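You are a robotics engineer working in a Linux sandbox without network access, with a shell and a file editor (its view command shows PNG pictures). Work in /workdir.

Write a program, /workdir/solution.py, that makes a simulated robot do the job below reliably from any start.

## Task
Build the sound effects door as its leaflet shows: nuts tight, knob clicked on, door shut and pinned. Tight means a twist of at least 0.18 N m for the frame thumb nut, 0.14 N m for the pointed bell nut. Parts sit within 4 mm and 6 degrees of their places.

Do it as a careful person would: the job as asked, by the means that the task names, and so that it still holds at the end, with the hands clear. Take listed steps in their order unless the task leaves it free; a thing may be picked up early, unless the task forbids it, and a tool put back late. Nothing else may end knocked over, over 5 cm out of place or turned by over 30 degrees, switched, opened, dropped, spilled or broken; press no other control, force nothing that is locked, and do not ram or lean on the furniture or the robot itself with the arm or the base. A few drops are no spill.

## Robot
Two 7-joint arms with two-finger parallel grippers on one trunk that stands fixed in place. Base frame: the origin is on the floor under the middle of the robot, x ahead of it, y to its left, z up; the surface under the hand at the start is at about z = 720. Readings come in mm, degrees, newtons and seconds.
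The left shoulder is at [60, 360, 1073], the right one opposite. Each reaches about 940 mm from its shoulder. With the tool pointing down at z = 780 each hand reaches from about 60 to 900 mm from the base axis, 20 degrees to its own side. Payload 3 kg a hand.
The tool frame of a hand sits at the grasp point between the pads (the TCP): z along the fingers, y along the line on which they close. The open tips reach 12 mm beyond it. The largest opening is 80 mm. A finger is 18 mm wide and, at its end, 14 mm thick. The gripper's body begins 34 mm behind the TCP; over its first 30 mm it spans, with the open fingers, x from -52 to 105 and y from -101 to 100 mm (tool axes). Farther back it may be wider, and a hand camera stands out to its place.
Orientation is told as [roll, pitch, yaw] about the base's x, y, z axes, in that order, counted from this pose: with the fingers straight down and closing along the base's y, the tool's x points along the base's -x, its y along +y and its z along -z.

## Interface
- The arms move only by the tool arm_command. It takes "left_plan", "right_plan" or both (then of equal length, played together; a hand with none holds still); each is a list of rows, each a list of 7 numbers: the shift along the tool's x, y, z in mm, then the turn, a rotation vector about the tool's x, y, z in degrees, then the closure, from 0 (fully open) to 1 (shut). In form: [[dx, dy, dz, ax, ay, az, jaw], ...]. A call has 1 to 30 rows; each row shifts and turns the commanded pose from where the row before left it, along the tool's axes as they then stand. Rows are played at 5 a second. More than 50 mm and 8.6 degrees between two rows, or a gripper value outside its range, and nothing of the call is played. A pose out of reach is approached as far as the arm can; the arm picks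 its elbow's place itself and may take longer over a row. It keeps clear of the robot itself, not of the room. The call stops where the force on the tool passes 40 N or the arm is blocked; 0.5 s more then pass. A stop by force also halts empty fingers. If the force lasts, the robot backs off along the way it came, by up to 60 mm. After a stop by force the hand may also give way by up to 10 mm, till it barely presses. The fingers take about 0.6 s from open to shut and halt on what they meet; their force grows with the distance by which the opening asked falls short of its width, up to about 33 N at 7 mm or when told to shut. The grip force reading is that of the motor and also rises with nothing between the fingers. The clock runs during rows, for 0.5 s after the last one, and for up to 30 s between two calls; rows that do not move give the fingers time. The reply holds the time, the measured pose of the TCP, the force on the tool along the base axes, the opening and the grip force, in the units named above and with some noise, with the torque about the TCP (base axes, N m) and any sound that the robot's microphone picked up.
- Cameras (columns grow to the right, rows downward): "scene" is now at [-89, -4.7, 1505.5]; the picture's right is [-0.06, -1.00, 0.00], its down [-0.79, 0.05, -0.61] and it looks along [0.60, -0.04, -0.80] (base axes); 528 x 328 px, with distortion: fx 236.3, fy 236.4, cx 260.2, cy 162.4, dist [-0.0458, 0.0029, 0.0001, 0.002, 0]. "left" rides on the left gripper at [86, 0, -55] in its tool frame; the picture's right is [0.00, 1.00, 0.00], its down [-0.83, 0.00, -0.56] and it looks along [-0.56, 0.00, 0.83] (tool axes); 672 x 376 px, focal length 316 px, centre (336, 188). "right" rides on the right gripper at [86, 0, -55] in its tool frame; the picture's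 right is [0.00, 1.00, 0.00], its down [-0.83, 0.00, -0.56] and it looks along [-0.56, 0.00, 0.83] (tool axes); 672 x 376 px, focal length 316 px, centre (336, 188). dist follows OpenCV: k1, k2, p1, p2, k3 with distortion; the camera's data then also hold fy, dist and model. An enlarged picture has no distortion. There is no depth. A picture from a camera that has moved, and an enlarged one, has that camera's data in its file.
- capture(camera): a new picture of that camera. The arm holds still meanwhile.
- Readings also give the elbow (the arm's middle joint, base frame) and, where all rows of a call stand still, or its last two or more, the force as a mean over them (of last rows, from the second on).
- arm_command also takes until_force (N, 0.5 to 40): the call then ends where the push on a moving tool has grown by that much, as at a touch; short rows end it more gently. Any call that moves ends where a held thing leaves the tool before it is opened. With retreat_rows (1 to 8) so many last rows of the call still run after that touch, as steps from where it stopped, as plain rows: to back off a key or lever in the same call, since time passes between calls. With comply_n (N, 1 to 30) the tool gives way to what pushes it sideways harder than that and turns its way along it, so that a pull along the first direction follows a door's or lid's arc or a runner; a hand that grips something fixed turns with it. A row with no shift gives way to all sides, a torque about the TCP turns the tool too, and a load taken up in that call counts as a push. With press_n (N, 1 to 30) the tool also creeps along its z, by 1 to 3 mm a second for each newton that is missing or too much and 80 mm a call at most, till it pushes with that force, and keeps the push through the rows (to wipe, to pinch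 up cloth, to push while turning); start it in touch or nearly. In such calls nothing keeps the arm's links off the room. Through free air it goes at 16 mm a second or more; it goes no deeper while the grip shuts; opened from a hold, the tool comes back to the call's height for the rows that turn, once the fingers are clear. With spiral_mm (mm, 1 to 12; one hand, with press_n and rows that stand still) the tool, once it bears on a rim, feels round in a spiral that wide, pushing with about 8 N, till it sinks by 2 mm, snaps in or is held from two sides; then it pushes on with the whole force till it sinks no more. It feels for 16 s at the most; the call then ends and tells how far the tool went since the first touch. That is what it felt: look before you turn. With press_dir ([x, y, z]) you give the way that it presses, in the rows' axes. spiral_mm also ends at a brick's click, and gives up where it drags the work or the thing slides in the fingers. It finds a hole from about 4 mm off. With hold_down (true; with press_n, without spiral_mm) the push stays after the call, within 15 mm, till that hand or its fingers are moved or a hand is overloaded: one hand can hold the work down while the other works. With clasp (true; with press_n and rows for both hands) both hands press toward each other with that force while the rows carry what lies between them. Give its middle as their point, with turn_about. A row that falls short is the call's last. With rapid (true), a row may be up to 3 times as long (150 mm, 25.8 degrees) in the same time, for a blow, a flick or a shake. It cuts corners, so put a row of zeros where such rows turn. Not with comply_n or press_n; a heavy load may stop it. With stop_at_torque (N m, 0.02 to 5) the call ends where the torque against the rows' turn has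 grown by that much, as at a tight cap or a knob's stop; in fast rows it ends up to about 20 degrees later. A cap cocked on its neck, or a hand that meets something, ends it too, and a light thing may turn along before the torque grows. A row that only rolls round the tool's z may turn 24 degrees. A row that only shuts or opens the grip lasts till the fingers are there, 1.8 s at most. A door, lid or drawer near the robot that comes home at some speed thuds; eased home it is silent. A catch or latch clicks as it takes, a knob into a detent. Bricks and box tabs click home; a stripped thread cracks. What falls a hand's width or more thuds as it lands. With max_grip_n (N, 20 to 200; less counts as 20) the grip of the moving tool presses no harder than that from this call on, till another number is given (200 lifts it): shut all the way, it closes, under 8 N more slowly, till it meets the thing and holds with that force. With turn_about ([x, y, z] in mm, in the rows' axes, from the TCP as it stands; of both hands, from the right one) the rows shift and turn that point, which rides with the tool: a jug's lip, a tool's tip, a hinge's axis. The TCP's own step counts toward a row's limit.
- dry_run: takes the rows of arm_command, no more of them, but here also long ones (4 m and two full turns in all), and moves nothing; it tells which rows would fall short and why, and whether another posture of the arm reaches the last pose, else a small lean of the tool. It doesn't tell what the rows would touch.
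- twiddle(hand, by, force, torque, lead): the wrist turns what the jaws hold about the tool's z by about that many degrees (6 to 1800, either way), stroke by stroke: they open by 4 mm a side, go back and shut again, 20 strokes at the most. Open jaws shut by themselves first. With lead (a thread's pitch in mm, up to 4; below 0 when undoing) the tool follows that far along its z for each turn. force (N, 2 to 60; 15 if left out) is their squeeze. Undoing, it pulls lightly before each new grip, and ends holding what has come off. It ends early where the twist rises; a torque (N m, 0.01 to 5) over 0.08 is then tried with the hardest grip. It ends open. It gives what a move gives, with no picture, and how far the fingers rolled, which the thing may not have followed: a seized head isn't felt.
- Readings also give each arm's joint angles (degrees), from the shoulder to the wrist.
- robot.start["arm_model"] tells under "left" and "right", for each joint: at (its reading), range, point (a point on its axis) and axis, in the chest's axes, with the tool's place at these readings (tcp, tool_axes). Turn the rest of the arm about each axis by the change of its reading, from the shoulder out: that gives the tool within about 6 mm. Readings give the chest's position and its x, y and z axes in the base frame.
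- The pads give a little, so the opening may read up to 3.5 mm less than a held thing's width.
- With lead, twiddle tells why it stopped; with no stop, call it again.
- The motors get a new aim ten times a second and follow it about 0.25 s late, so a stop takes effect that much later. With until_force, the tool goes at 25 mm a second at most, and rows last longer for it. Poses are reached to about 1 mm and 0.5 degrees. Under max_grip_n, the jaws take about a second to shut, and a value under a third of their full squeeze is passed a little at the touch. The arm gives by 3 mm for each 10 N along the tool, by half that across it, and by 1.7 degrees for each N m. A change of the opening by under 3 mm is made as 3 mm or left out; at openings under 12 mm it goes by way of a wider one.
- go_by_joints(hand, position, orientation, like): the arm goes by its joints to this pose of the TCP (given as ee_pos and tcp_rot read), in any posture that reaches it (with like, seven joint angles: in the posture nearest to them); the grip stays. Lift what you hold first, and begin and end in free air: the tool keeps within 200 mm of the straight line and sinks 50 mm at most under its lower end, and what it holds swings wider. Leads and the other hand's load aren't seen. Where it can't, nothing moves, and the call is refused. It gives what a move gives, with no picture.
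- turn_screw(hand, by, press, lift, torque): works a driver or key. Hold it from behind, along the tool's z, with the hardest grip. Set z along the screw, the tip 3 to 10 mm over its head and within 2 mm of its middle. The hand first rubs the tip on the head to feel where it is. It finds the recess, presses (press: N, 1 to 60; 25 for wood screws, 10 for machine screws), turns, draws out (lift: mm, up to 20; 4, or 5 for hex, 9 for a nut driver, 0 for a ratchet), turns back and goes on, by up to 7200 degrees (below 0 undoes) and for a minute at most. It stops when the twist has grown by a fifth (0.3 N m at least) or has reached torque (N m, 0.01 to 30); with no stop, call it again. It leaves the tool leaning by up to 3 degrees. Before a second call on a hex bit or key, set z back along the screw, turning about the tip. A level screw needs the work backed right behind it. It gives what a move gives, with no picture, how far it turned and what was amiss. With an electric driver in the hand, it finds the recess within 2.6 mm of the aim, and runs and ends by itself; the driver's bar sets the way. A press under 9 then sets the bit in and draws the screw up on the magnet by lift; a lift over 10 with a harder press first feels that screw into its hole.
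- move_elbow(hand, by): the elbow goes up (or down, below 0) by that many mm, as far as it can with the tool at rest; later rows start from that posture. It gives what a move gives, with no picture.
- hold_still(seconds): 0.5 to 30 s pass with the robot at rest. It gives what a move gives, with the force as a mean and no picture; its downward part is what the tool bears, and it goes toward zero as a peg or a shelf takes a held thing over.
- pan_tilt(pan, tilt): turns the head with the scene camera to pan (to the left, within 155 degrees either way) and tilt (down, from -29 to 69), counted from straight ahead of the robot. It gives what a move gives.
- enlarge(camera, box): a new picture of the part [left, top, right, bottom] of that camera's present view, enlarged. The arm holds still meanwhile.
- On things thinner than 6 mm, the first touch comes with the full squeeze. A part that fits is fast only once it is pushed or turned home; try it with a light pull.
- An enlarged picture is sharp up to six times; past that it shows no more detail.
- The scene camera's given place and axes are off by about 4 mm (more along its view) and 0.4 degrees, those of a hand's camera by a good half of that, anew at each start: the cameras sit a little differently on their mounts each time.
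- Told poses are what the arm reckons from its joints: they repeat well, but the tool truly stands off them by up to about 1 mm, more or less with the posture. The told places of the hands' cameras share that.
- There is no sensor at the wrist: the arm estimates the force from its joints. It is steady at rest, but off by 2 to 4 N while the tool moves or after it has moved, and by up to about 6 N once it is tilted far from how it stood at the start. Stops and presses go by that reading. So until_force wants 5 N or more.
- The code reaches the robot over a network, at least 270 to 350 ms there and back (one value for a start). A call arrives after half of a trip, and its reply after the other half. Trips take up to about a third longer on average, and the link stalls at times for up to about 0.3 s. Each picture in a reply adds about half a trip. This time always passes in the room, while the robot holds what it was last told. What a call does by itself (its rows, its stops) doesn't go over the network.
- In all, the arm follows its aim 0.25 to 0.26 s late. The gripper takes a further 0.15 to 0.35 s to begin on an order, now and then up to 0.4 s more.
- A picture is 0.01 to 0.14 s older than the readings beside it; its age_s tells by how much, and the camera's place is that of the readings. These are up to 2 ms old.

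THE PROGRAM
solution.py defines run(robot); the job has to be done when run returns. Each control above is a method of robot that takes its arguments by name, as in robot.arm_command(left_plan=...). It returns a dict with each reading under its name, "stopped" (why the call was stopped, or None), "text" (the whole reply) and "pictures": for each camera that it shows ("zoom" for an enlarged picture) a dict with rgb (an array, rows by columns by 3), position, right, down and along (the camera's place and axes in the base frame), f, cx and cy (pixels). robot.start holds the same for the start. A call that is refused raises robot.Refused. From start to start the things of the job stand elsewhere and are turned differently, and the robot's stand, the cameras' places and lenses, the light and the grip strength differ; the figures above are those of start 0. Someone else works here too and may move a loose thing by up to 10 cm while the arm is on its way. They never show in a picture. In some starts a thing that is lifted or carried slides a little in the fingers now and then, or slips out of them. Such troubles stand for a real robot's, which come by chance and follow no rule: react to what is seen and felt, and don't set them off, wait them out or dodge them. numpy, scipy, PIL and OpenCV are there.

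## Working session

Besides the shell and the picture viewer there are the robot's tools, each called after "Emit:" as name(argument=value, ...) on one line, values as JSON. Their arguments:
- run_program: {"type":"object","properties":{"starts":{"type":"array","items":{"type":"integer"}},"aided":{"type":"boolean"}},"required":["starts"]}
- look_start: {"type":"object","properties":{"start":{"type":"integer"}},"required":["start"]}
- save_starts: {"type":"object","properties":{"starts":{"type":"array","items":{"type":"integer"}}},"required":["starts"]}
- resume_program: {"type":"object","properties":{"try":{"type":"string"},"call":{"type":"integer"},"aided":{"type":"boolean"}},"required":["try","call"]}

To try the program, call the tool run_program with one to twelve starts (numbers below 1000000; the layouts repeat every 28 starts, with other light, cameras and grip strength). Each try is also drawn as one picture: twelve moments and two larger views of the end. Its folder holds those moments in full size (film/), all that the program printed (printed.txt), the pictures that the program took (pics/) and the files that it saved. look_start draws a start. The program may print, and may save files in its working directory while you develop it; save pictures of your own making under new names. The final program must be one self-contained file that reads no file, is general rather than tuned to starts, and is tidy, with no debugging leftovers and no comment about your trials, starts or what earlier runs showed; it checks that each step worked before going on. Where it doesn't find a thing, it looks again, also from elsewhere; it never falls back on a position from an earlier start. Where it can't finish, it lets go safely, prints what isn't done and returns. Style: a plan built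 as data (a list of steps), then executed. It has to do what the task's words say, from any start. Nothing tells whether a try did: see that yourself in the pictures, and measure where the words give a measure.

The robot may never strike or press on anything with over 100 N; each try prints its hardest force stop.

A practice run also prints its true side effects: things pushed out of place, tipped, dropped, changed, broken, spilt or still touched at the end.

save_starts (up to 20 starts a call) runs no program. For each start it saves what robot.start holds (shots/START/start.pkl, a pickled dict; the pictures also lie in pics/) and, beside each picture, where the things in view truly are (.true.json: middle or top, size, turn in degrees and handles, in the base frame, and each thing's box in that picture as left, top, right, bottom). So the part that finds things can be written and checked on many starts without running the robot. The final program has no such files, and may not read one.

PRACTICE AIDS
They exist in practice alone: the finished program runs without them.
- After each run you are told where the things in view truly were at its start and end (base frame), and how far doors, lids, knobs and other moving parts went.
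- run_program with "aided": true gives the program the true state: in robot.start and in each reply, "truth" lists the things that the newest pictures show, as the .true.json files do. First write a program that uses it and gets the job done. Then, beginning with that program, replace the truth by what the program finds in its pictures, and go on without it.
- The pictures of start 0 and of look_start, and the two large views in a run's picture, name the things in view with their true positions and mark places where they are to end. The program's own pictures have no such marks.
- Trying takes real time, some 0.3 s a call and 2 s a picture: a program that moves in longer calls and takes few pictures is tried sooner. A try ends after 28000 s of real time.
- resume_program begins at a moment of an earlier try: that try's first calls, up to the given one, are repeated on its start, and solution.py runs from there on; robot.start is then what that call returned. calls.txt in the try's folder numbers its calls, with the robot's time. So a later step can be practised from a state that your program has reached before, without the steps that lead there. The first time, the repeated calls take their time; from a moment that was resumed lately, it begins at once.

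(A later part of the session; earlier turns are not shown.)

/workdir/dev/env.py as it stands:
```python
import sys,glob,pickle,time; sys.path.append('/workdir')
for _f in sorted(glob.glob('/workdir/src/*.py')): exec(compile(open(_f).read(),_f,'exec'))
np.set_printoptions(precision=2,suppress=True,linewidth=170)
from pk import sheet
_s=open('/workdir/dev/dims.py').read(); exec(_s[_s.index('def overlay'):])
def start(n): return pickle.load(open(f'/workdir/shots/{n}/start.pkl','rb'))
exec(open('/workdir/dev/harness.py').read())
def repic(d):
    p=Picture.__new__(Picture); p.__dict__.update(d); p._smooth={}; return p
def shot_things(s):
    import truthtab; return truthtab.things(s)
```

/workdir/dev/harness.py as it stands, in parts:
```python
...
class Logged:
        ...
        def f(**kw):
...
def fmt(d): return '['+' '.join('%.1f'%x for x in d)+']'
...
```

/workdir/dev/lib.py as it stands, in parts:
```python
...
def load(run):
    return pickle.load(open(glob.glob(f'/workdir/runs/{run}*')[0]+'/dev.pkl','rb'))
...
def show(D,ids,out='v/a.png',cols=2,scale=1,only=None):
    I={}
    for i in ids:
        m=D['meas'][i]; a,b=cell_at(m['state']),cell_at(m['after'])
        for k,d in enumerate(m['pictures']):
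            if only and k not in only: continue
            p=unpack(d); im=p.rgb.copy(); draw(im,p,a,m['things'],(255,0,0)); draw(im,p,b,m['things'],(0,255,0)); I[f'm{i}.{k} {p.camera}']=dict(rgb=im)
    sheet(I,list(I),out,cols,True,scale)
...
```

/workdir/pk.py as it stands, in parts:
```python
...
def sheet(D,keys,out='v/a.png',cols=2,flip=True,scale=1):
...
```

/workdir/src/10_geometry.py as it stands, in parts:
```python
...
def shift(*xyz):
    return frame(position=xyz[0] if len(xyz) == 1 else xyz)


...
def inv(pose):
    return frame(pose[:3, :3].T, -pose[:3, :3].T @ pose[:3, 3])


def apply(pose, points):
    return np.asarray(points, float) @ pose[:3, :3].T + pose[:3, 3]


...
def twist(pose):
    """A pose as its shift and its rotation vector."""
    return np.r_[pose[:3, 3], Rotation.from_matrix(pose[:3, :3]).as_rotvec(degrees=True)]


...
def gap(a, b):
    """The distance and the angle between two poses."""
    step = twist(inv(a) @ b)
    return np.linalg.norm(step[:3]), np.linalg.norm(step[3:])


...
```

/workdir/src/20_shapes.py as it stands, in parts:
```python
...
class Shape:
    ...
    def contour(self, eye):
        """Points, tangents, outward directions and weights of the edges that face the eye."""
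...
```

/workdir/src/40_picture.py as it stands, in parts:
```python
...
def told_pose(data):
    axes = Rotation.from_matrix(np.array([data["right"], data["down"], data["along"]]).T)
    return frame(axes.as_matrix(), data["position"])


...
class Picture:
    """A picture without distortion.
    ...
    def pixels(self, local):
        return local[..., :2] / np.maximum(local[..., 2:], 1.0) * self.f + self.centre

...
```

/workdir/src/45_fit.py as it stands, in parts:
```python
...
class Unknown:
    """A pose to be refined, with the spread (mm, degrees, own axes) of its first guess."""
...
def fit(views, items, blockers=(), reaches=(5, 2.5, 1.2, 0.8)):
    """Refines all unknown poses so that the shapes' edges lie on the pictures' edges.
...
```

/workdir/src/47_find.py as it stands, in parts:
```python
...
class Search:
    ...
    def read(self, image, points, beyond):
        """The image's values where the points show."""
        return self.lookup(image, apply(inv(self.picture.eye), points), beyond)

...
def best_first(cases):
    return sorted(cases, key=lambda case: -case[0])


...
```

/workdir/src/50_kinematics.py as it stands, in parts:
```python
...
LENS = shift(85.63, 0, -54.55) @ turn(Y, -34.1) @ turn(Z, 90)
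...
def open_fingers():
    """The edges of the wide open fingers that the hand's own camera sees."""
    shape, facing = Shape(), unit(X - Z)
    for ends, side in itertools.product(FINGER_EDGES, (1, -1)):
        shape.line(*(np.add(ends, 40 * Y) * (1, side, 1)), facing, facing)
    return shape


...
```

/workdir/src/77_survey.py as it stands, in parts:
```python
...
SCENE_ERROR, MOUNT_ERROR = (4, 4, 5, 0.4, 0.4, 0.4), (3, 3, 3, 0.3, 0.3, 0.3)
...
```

```bash
cd /workdir && cut -c1-150 runs/029_start14/log.txt | grep "lenses\|\] m[0-9]* l" | head -60; python3 - <<'E'
exec(open('/workdir/dev/lib.py').read())
D=load('029_start14'); show(D,[58,59,64],cols=2,scale=1,only=[1]);
import shutil; shutil.copy('v/a.png','v/b.png')
show(D,[59,64,67],cols=2,scale=1,only=[1,0]);
E
```

```text
lenses [-4.5 0.4 2.6 0.4 0.2 -0.3] [0.9 0.8 1.1 -0.1 0.0 -0.1] [-4.1 -8.4 5.1 -0.2 -0.1 0.2] clutter 2416
  [118] m4 l2 first nut 0.94 [6.4 5.5 -0.0 -0.0 0.0 -3.2] 
  [124] m5 l2 first nut* 0.88 [-0.4 -2.2 0.3 -0.1 0.2 0.0] 
  [127] m6 l2 first nut* 0.86 
  [133] m7 l2 first nut 0.90 [1.7 -0.2 -0.1 -0.0 0.0 2.1] 
  [137] m8 l2 dome 0.94 [-4.7 2.1 -0.1 0.0 -0.0 3.0] 
  [143] m9 l2 dome* 0.71 [-1.6 -1.9 2.0 -0.4 -0.5 0.1] 
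  [146] m10 l2 dome* 0.69 
  [152] m11 l2 dome 0.94 [2.5 -0.2 -0.3 -0.0 -0.0 -2.0] 
  [155] m12 l1 hinge post 0.80 [1.1 0.5 1.5 0.1 -0.3 -0.0] 
  [160] m13 l1 hinge post* 0.60 [-3.6 -0.7 0.1 -1.2 -0.8 -1.4] 
  [162] m14 l1 hinge post* 0.74 [-0.3 -0.3 1.9 0.0 1.5 0.2] 
  [201] m20 l1 latch post 0.81 
  [206] m21 l1 latch post* 0.68 [-5.2 -1.5 3.4 -0.6 5.8 -1.1] 
  [208] m22 l1 latch post* 0.83 [-0.0 -0.4 -0.0 0.7 -1.2 0.3] 
  [285] m33 l2 knob 1.00 [1.0 -4.0 -0.2 0.0 -0.0 -5.3] 
  [291] m34 l2 knob* 0.92 [-2.5 -2.2 4.7 0.1 -12.0 0.1] 
  [295] m35 l2 knob* 0.78 [-3.3 -0.1 1.1 -0.0 10.7 -0.1] | plinth 0.99 [0.4 4.1 2.3 -0.0 -0.0 0.2] | door 0.72 [0.7 4.2 -1.2 -0.2 -0.9 0.4] 
  [306] m36 l6 knob* 0.50 [0.7 0.1 1.5 0.2 -8.5 0.2] | door 0.70 [-0.2 -0.2 3.1 -1.3 0.7 0.2] 
  [329] m37 l4 knob 1.00 [-1.5 0.6 6.7 -1.5 -0.5 -0.1] 
  [371] m43 l1 lintel 0.83 [1.2 1.0 0.6 0.0 -0.1 0.2] 
  [376] m44 l1 lintel* 0.63 [-4.4 -1.2 3.1 -0.5 -0.7 -1.9] 
  [380] m45 l2 lintel* 0.76 [0.5 -0.9 -0.5 0.5 0.6 1.2] | plinth 1.00 [-2.2 2.1 -0.7 0.0 0.0 0.1] | door 0.88 [-2.8 2.3 -0.6 -0.2 0.2 0.1] 
  [393] m46 l8 lintel* 0.86 | pin 0.49 [-2.7 -4.4 -0.3 -11.4 7.1 0.2] 
  [404] m47 l6 lintel 0.97 [0.9 -1.8 -1.6 -0.0 0.0 0.4] 
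  [411] m48 l2 first nut 0.96 
  [417] m49 l2 first nut* 0.78 [-0.3 -2.3 0.6 -0.7 0.8 0.0] 
  [422] m50 l2 first nut* 0.87 | door 1.00 [-0.1 -2.6 0.4 0.2 0.4 -3.6] | knob 0.00 [0.3 0.1 4.7 -2.9 2.2 -0.4] | pin 0.00 [7.0 -1.0 -0.4 -0.5 0.3 -3.
  [429] m51 l4 first nut* 0.83 | door 0.96 [-0.7 0.5 -2.8 0.5 -0.5 0.4] | knob 0.00 [-1.3 2.6 -0.2 -0.0 -0.6 0.5] | pin 0.00 [-0.4 -1.2 -2.4 0.5 0.5 0
  [442] m52 l3 first nut 0.99 [-3.5 4.0 0.5 -0.2 0.6 1.3] | plinth 0.82 [5.4 -3.5 0.4 -0.0 0.1 0.0] | latch post 0.64 [5.1 -2.4 -2.7 -2.5 -1.8 -0.7] |
  [445] m53 l2 second nut 0.96 [-2.0 1.3 0.1 0.0 0.0 -5.3] 
  [451] m54 l2 second nut* 0.70 [-3.9 -2.0 3.5 0.2 -0.8 -0.0] 
  [455] m55 l2 second nut* 0.83 [2.5 -0.5 -1.7 -0.3 0.7 0.2] | door 0.81 [1.5 -0.8 2.9 -1.0 0.7 -0.0] | lintel 0.68 [-0.1 2.8 0.4 0.4 0.2 1.2] 
  [462] m56 l4 second nut* 0.89 | door 0.90 [0.4 0.5 -1.7 0.1 -0.2 0.0] 
  [475] m57 l3 second nut 0.93 [7.4 -2.2 0.4 0.1 0.4 0.8] | plinth 1.00 [-4.9 -3.5 0.2 -0.2 -0.1 0.0] | door 0.99 [-4.6 -4.4 -0.0 -0.2 0.2 -0.4] | lin
  [480] m58 l2 dome 0.90 
  [486] m59 l2 dome* 0.69 [-1.7 -2.0 2.4 -0.6 0.1 0.0] 
  [490] m60 l2 dome* 0.91 [1.1 -0.4 -0.9 0.4 0.1 0.1] | plinth 0.82 [-0.2 4.6 1.5 0.3 -0.0 -0.7] | door 0.74 [-0.5 4.3 1.5 0.6 -0.7 -0.9] | knob 0.52 
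  [496] m61 l4 dome* 0.62 [1.9 -0.1 -1.4 -0.1 0.1 0.0] | door 0.95 [-1.0 0.0 -2.2 -0.4 0.4 -0.5] | knob 0.56 [-1.3 2.0 0.6 -0.2 0.5 -0.4] | second nut
  [504] m62 l4 dome 0.94 [1.0 -0.4 -0.4 0.2 0.1 -0.0] | latch post 0.59 [0.3 -0.0 2.4 0.4 -1.4 -0.8] | door 0.95 [0.2 1.6 2.1 0.5 -0.6 1.3] | knob 0.5
  [509] m63 l2 bell nut 0.83 [0.3 -1.5 -0.1 0.0 -0.0 -0.0] 
  [515] m64 l2 bell nut* 0.71 [-3.4 -1.5 5.4 1.0 -0.5 -0.1] 
  [519] m65 l2 bell nut* 0.84 [3.0 -0.4 -2.4 0.6 -0.5 0.2] | plinth 0.99 [4.4 0.3 -0.6 -0.0 0.1 0.1] | latch post 0.53 [4.4 0.3 -1.7 0.1 -0.9 -0.1] | 
  [525] m66 l4 bell nut* 0.87 [-0.2 -0.4 -0.3 -0.6 1.3 0.0] | latch post 0.48 | knob 0.44 [-0.9 0.4 0.1 1.2 -0.2 -0.3] | second nut 0.44 [0.5 1.0 -0.5
  [538] m67 l3 bell nut 0.56 [-0.4 -0.1 -4.1 2.1 4.9 -0.3] | plinth 1.00 [-2.5 -5.3 1.5 -0.1 0.1 -0.1] | latch post 0.56 [-2.3 -5.7 0.8 -3.6 0.8 0.6] 
  [554] m69 l2 bell nut 0.67 [4.4 -3.0 -4.1 0.4 -0.0 0.1] | plinth 1.00 [1.5 3.0 -1.2 -0.1 0.1 0.3] | door 0.73 [1.7 3.6 -2.6 -0.4 0.0 0.9] | second n
  [562] m70 l2 bell nut 0.85 [-0.4 2.6 -2.0 1.2 0.0 0.0] | plinth 0.99 [-1.6 0.1 -0.7 -0.0 -0.0 -0.3] | door 0.83 [-2.0 -0.3 -0.9 0.8 0.6 -0.8] 
```

View /workdir/v/a.png

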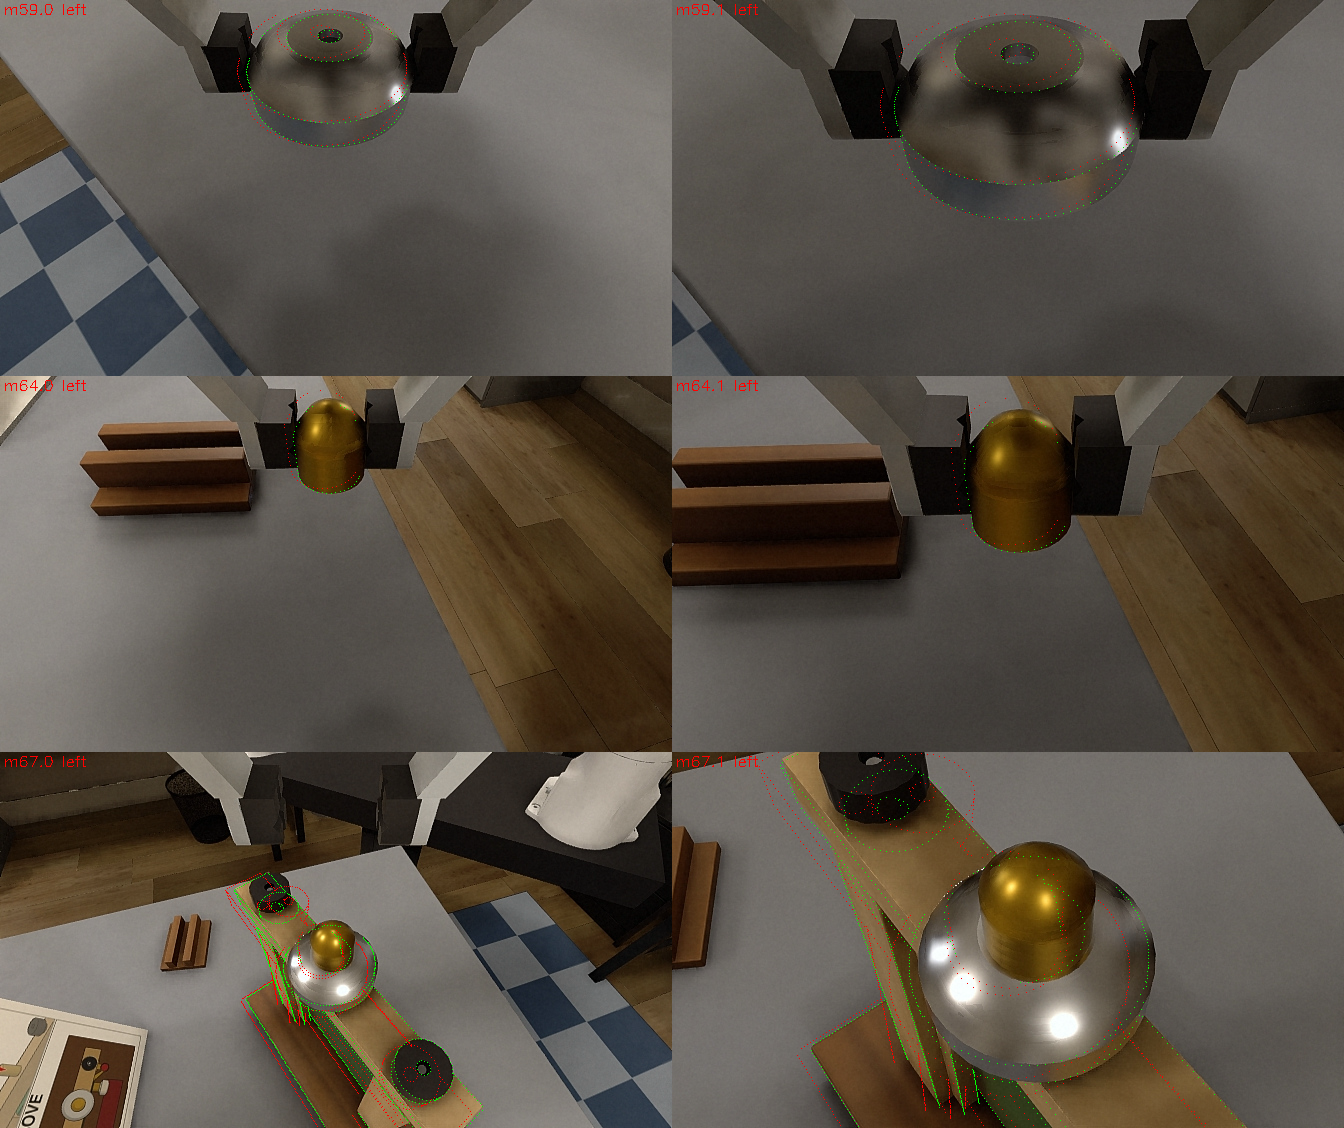

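```bash
cd /workdir && grep -n "enlarge" runs/029_start14/calls.txt | sed -n 8,16p | cut -c1-150; ls runs/029_start14/pics | grep png | sed -n 10,26p | tr '\n' ' '; cat runs/029_start14/pics/020_zoom.json | head -c 600; ls dev; grep -h lenses runs/02[5-9]*/log.txt
```

```text
11:11 13.4 s enlarge
12:12 13.9 s enlarge
19:19 59.2 s enlarge
20:20 59.8 s enlarge
26:26 80.4 s enlarge
27:27 81.0 s enlarge
46:46 147.2 s enlarge
47:47 147.8 s enlarge
48:48 148.3 s enlarge
011_zoom.png 013_zoom.png 014_zoom.png 017_left.png 020_left.png 022_left.png 023_zoom.png 025_zoom.png 030_right.png 033_right.png 034_zoom.png 035_zoom.png 040_left.png 042_left.png 048_right.png 053_left.png 055_left.png a1.py
c1.py
c2.py
c3.py
c4.py
c5.py
dims.py
drops.py
e1.py
e2.py
e3.py
e4.py
e5.py
e6.py
e7.py
e8.py
ed.py
env.py
fake.py
fit1.pkl
fit2.pkl
fit3.pkl
g1.py
harness.py
lg.py
lib.py
lib0.py
m5.py
m6.py
model0.py
ov.py
p1.py
p2.py
p3.py
pp.py
r1.py
r2.py
r3.py
resume.py
rf.py
rx.py
s1.py
tables
tables.py
vf.py
vm.py
vx.py
why.py
lenses [-1.0 2.7 -2.4 -0.1 -0.2 -0.1] [0.7 0.7 0.1 0.1 -0.1 0.1] [4.4 -1.2 -2.8 0.2 0.1 0.1] clutter 2449
lenses [0.5 0.3 -1.3 -0.2 -0.1 -0.1] [2.1 -0.1 -2.2 0.3 0.2 0.0] [-4.9 -0.8 5.5 0.0 0.0 0.1] clutter 2217
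lenses [1.1 -0.7 1.6 0.3 -0.0 0.1] [-2.0 -0.5 0.1 -0.0 0.1 -0.0] [-3.9 -4.3 -4.5 -0.1 -0.0 0.1] clutter 2203
lenses [0.9 0.1 2.2 -0.1 -0.0 0.0] [-0.4 1.6 -0.3 0.0 0.0 -0.2] [-0.9 0.8 5.8 -0.5 0.0 0.1] clutter 2403
lenses [0.1 0.5 -0.4 -0.1 -0.1 -0.1] [2.2 -0.4 1.8 0.2 -0.4 0.2] [-5.4 -3.8 -6.6 -0.0 0.5 -0.3] clutter 2282
lenses [-0.1 -0.7 -3.0 0.1 0.1 -0.3] [1.0 1.0 -5.9 0.2 0.2 0.1] [2.1 -1.0 -1.5 0.2 -0.0 0.1] clutter 2307
lenses [0.7 0.5 1.2 0.1 0.2 -0.0] [0.2 -0.1 -2.0 -0.0 -0.0 0.3] [-0.8 -1.4 4.9 -0.1 -0.2 -0.1] clutter 2402
lenses [-0.9 2.7 -2.4 -0.1 -0.2 -0.0] [0.7 0.6 0.1 0.1 -0.1 0.0] [4.3 -1.7 -2.7 0.2 0.1 0.1] clutter 2446
lenses [0.5 0.3 -1.3 -0.2 -0.1 -0.1] [2.2 -0.0 -2.3 0.3 0.1 -0.0] [-4.3 -0.8 5.5 0.0 -0.0 0.1] clutter 2213
lenses [1.2 -0.8 1.7 0.3 -0.0 0.2] [-2.0 -0.6 0.1 -0.1 0.1 -0.0] [0.5 -0.2 -7.1 0.1 -0.3 0.2] clutter 2216
lenses [0.1 0.5 -0.4 -0.0 -0.1 -0.1] [2.4 -0.3 1.8 0.2 -0.4 0.2] [-5.7 -3.9 -6.3 -0.0 0.5 -0.2] clutter 2272
lenses [-0.0 -0.7 -3.1 0.1 0.1 -0.3] [1.0 1.0 -5.9 0.2 0.2 0.1] [2.3 -1.1 -1.4 0.2 -0.0 0.1] clutter 2288
lenses [0.7 0.5 1.2 0.1 0.2 -0.0] [0.2 -0.1 -2.0 -0.1 -0.0 0.3] [-0.3 -1.6 4.9 -0.1 -0.2 -0.1] clutter 2401
lenses [0.9 0.0 -5.7 -0.2 0.1 -0.2] [-0.0 -0.1 4.7 -0.1 0.2 -0.3] [-0.7 -5.4 -2.1 -0.3 0.2 0.1] clutter 2505
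lenses [1.4 1.8 1.3 -0.0 -0.2 0.1] [1.8 2.2 -2.4 0.0 0.0 -0.0] [-1.5 -4.4 -0.5 -0.7 0.3 0.1] clutter 2904
lenses [-0.8 -0.9 -2.9 0.0 0.0 -0.1] [-2.5 0.5 -1.9 -0.1 0.1 -0.3] [-4.2 -5.5 2.2 -0.3 0.3 0.0] clutter 2533
lenses [0.2 0.2 -4.1 -0.2 -0.1 0.0] [-0.8 -0.3 -1.5 -0.1 0.4 -0.2] [-2.1 -2.3 -0.9 -0.2 0.2 -0.2] clutter 2315
lenses [0.7 0.1 2.2 -0.1 0.0 0.0] [-0.5 1.6 -0.3 0.0 0.1 -0.2] [-4.1 -0.9 1.3 -0.6 0.3 -0.1] clutter 2385
lenses [-0.7 -0.8 -1.3 0.1 -0.0 -0.1] [0.9 2.7 -4.0 -0.1 -0.0 0.2] [-0.0 -1.4 0.6 -0.2 0.6 -0.4] clutter 2511
lenses [-4.5 0.4 2.6 0.4 0.2 -0.3] [0.9 0.8 1.1 -0.1 0.0 -0.1] [-4.1 -8.4 5.1 -0.2 -0.1 0.2] clutter 2416
lenses [0.3 2.5 -1.6 -0.1 0.1 -0.1] [-1.9 -0.8 -3.3 0.2 0.3 0.1] [-3.9 -4.5 -2.1 -0.6 -0.3 -0.1] clutter 2512
lenses [1.3 0.4 0.4 0.2 -0.1 -0.1] [-2.3 1.0 -2.7 -0.2 -0.1 0.3] [-0.7 -4.3 -9.3 -0.3 0.1 -0.2] clutter 2268
lenses [-0.7 0.5 -3.0 -0.2 -0.0 -0.0] [2.4 -3.5 3.4 -0.1 -0.1 0.1] [-3.0 -1.9 3.7 0.1 0.2 -0.1] clutter 2401
lenses [-0.8 -0.8 0.0 -0.1 0.0 0.1] [0.8 0.1 1.4 -0.1 0.0 0.1] [0.1 -3.7 -3.9 -0.1 0.2 0.1] clutter 2405
lenses [0.6 0.8 -3.8 0.1 0.1 0.1] [0.5 -0.1 2.2 0.0 -0.0 -0.1] [0.1 -0.4 -8.5 -0.2 -0.2 -0.1] clutter 2493
lenses [-1.3 -0.5 -4.2 0.0 -0.0 -0.1] [-0.6 2.8 -2.2 0.0 0.1 0.2] [-3.1 -1.4 2.8 0.3 0.3 -0.2] clutter 2498
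lenses [-0.1 -2.3 0.3 0.0 -0.1 0.1] [-0.8 1.6 -5.3 0.0 -0.1 -0.2] [1.5 1.7 5.5 -0.3 -0.0 -0.1] clutter 2489cat: runs/029_start14/pics/020_zoom.json: No such file or directory
```

```bash
cd /workdir && cat runs/029_start14/pics/023_zoom.json | head -c 700; echo; cat runs/029_start14/pics/022_left.json | head -c 700; cat > dev/cal.py <<'E'
exec(open('/workdir/dev/lib.py').read())
import json,os
def calib_sets(run):
    """[(side,[two views],[two finger zooms])] from the saved pictures"""
    d=glob.glob(f'/workdir/runs/{run}*')[0]; fs=sorted(glob.glob(d+'/pics/*.png'),key=lambda f:int(os.path.basename(f).split('_')[0])); out=[]
    kinds=[os.path.basename(f)[:-4].split('_')[1] for f in fs]
    def data(f):
        j=json.load(open(f[:-4]+'.json')); j['rgb']=cv2.imread(f)[...,::-1].copy(); return j
    for i in range(len(fs)-3):
        if kinds[i]==kinds[i+1]!='zoom' and kinds[i+2]==kinds[i+3]=='zoom' and len(out)<2 and kinds[i] not in [o[0] for o in out]:
            P=[]
            for k in range(4):
                j=data(fs[i+k]); st=told_pose(j)@inv(LENS) if k<2 else P[1].stance
                P.append(Picture(j,kinds[i],st,LENS,[]))
            out.append((kinds[i],P[:2],P[2:]))
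    return out
def finger_overlay(p,mount):
    im=p.rgb.copy(); eye=LENS@mount; pts,_,_=open_fingers().contour(eye[:3,3])
    for u,v in p.pixels(apply(inv(eye),pts)):
        if 0<=u<im.shape[1]-2 and 0<=v<im.shape[0]-2: im[int(v):int(v)+2,int(u):int(u)+2]=(0,255,0)
    return im
E
python3 - <<'E'
exec(open('/workdir/dev/cal.py').read())
I={}
for side,views,fingers in calib_sets('029_start14'):
    cases=[]
    for guess in itertools.product((-4, 0, 4), (-4, 0, 4), (-5, 0, 5)):
        mount = Unknown(np.eye(4), MOUNT_ERROR); mount.pose = shift(guess)
        cases.append((fit([(p,[LENS,mount],[],[]) for p in fingers], [(open_fingers(), [np.eye(4)])], reaches=(2.5, 1.2, 0.7))[0], mount))
    cases=best_first(cases); print(side,[(round(s,2),fmt(twist(m.pose)[:3])) for s,m in cases[:12]])
    for k,p in enumerate(fingers): I[f'{side}{k}']=dict(rgb=finger_overlay(p,cases[0][1].pose))
sheet(I,list(I),'v/a.png',2,True,1)
E
```

```text
{"position": [689.8, 259.7, 985.4], "right": [0.9185, 0.1812, -0.3514], "down": [0.3089, -0.8837, 0.3517], "along": [-0.2468, -0.4316, -0.8677], "f": 1199.2, "cx": -240.6, "cy": -296.4, "age_s": 0.037}
{"position": [689.8, 259.7, 985.3], "right": [0.9185, 0.181, -0.3517], "down": [0.3087, -0.8838, 0.3516], "along": [-0.2471, -0.4315, -0.8676], "f": 315.5, "cx": 336.0, "cy": 188.0, "age_s": 0.035}left [(np.float64(0.82), '[-3.7 0.0 3.0]'), (np.float64(0.81), '[-3.7 0.0 2.9]'), (np.float64(0.8), '[0.9 0.0 2.9]'), (np.float64(0.79), '[0.9 0.0 2.9]'), (np.float64(0.74), '[3.3 -1.7 -1.2]'), (np.float64(0.71), '[0.9 -3.2 -5.4]'), (np.float64(0.7), '[-3.7 -3.2 -5.5]'), (np.float64(0.69), '[0.9 -3.2 -5.4]'), (np.float64(0.69), '[3.4 2.6 7.1]'), (np.float64(0.61), '[2.2 1.5 5.1]'), (np.float64(0.61), '[2.6 1.2 6.1]'), (np.float64(0.56), '[-3.4 -3.6 -4.8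]')]
right [(np.float64(1.0), '[0.7 0.9 1.1]'), (np.float64(1.0), '[0.7 0.9 1.1]'), (np.float64(1.0), '[0.7 0.9 1.1]'), (np.float64(0.77), '[3.1 2.5 5.1]'), (np.float64(0.74), '[3.1 2.6 5.2]'), (np.float64(0.71), '[3.0 2.6 5.2]'), (np.float64(0.68), '[-1.4 2.6 5.1]'), (np.float64(0.64), '[-1.4 -0.6 -3.2]'), (np.float64(0.59), '[0.8 1.5 0.1]'), (np.float64(0.58), '[3.1 -0.7 -3.2]'), (np.float64(0.55), '[3.1 -0.7 -3.2]'), (np.float64(0.54), '[-1.4 -3.1 0.7]')]
```

View /workdir/v/a.png

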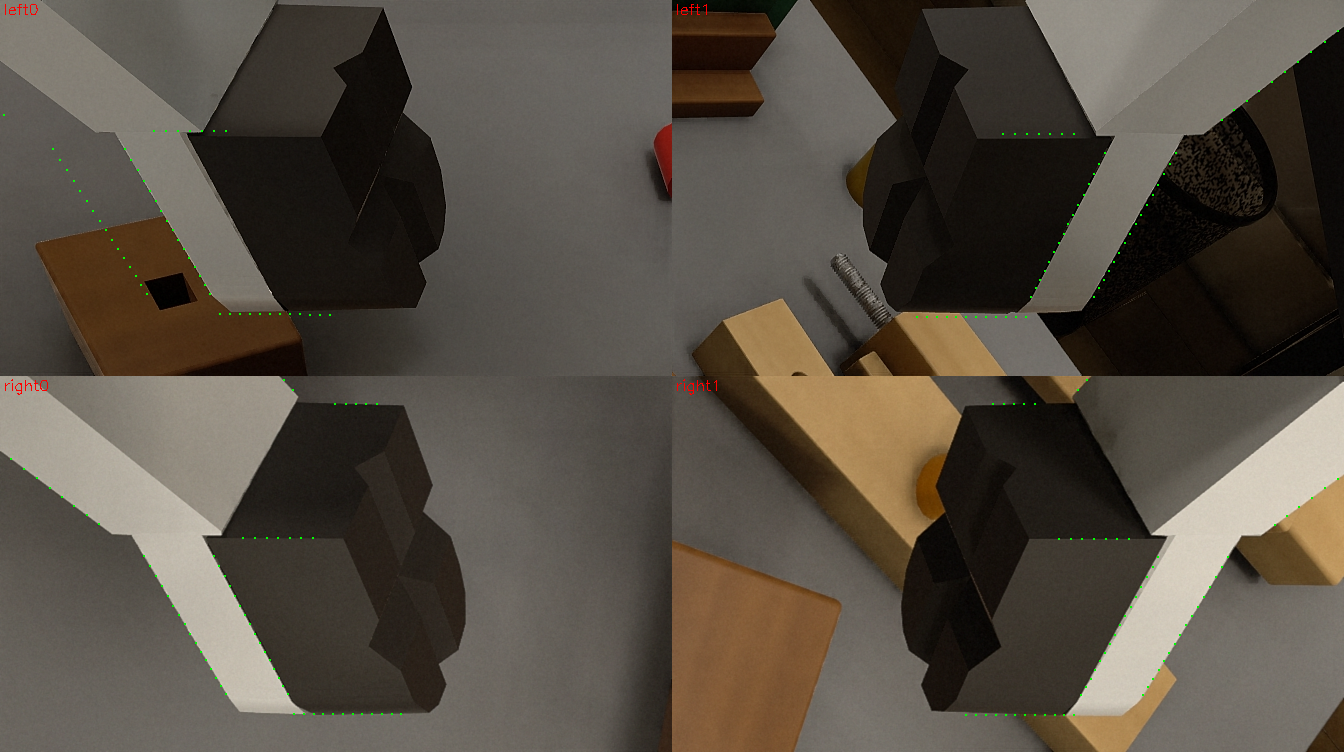

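```bash
cd /workdir && python3 - <<'E'
exec(open('/workdir/dev/cal.py').read())
def search(fingers):
    cases=[]; t0=time.process_time()
    G=sorted(itertools.product(range(-6,7,2),range(-6,7,2),range(-12,13,3)),key=lambda g:np.linalg.norm(np.divide(g,(1,1,2))))
    for n,guess in enumerate(G):
        mount = Unknown(np.eye(4), (3,3,5,.3,.3,.3)); mount.pose = shift(guess)
        cases.append((fit([(p,[LENS,mount],[],[]) for p in fingers], [(open_fingers(), [np.eye(4)])], reaches=(2.5, 1.2, 0.7))[0], mount))
        if cases[-1][0]>.95: break
    cases=best_first(cases); b=cases[0]; rival=[c for c in cases if gap(c[1].pose,b[1].pose)[0]>1]
    return f'{b[0]:.2f} {fmt(twist(b[1].pose)[:3])} n={n} rival {rival[0][0] if rival else 0:.2f} {time.process_time()-t0:.0f}s'
for d in sorted(glob.glob('runs/02[679]*')):
    run=os.path.basename(d)
    if run in('029_start1','029_start2'): continue
    try: print(run,*[f'| {s[0]} {search(f)}' for s,v,f in calib_sets(run)],flush=True)
    except Exception as e: print(run,'ERR',e)
E
```

```text
026_start0 | r 1.00 [0.3 0.6 0.1] n=0 rival 0.00 0s | l 1.00 [-1.1 2.9 -2.4] n=5 rival 0.50 0s
026_start1 | l 0.93 [0.4 0.4 -1.4] n=440 rival 0.73 9s | r 1.00 [-0.0 -2.1 -6.4] n=1 rival 0.57 0s
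026_start12 | l 0.98 [-0.5 2.0 -6.5] n=1 rival 0.00 0s | r 0.95 [-0.9 -0.5 0.9] n=440 rival 0.79 10s
026_start2 | l 0.99 [-1.3 -2.4 -2.4] n=9 rival 0.77 0s | r 1.00 [-2.0 -0.4 0.1] n=0 rival 0.00 0s
026_start4 | l 1.00 [0.0 0.7 -0.5] n=0 rival 0.00 0s | r 1.00 [-1.2 -2.2 -2.2] n=1 rival 0.76 0s
026_start5 | l 1.00 [0.3 -0.7 -3.1] n=0 rival 0.00 0s | r 1.00 [1.0 1.1 -5.9] n=1 rival 0.68 0s
026_start6 | l 0.97 [1.0 0.6 1.2] n=0 rival 0.00 0s | r 1.00 [-0.3 -0.0 -2.0] n=0 rival 0.00 0s
026_start7 | l 1.00 [1.3 0.2 -5.8] n=1 rival 0.71 0s | r 1.00 [0.3 0.3 4.5] n=0 rival 0.00 0s
026_start8 | r 1.00 [1.6 2.1 -2.4] n=0 rival 0.00 0s | l 1.00 [1.2 1.8 1.3] n=0 rival 0.00 0s
027_start10 | r 1.00 [-2.2 0.6 -1.9] n=0 rival 0.00 0s | l 1.00 [-0.7 -0.7 -3.0] n=0 rival 0.00 0s
027_start11 | l 0.99 [0.0 0.5 -4.3] n=0 rival 0.00 0s | r 0.97 [-0.3 -0.2 -1.6] n=0 rival 0.00 0s
027_start3 | l 1.00 [1.0 0.2 2.1] n=0 rival 0.00 0s | r 1.00 [-0.4 1.7 -0.4] n=0 rival 0.00 0s
027_start9 | l 1.00 [-0.4 -0.7 -1.3] n=0 rival 0.00 0s | r 1.00 [0.5 2.8 -4.0] n=5 rival 0.57 0s
029_start14 | l 1.00 [-1.3 -1.2 -1.3] n=1 rival 0.79 0s | r 1.00 [0.7 0.9 1.1] n=0 rival 0.00 0s
029_start15
029_start16 | l 0.95 [-1.3 0.7 -2.8] n=440 rival 0.73 13s | r 0.96 [1.1 2.8 0.1] n=5 rival 0.46 0s
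029_start17
029_start18 | l 0.99 [0.6 2.7 -1.7] n=1 rival 0.00 0s | r 1.00 [-1.5 -0.6 -3.4] n=1 rival 0.76 0s
029_start19 | l 0.99 [1.2 0.4 0.4] n=0 rival 0.00 0s | r 1.00 [-2.8 1.2 -2.8] n=0 rival 0.00 0s
029_start20 | r 1.00 [1.9 -3.3 3.3] n=17 rival 0.66 1s | l 1.00 [-0.6 0.7 -3.1] n=0 rival 0.00 0s
029_start21
029_start22 | l 0.98 [-0.7 -0.6 -0.1] n=0 rival 0.00 0s | r 1.00 [0.6 0.1 1.3] n=0 rival 0.00 0s
029_start23 | l 1.00 [0.8 0.9 -3.8] n=0 rival 0.00 0s | r 1.00 [0.3 0.0 2.1] n=0 rival 0.00 0s
029_start24 | l 0.99 [-1.2 -0.4 -4.3] n=1 rival 0.55 0s | r 1.00 [-0.6 2.8 -2.2] n=1 rival 0.47 0s
029_start25 | l 0.95 [-0.3 -1.9 0.1] n=440 rival 0.87 13s | r 1.00 [-1.0 1.6 -5.4] n=0 rival 0.00 0s
```

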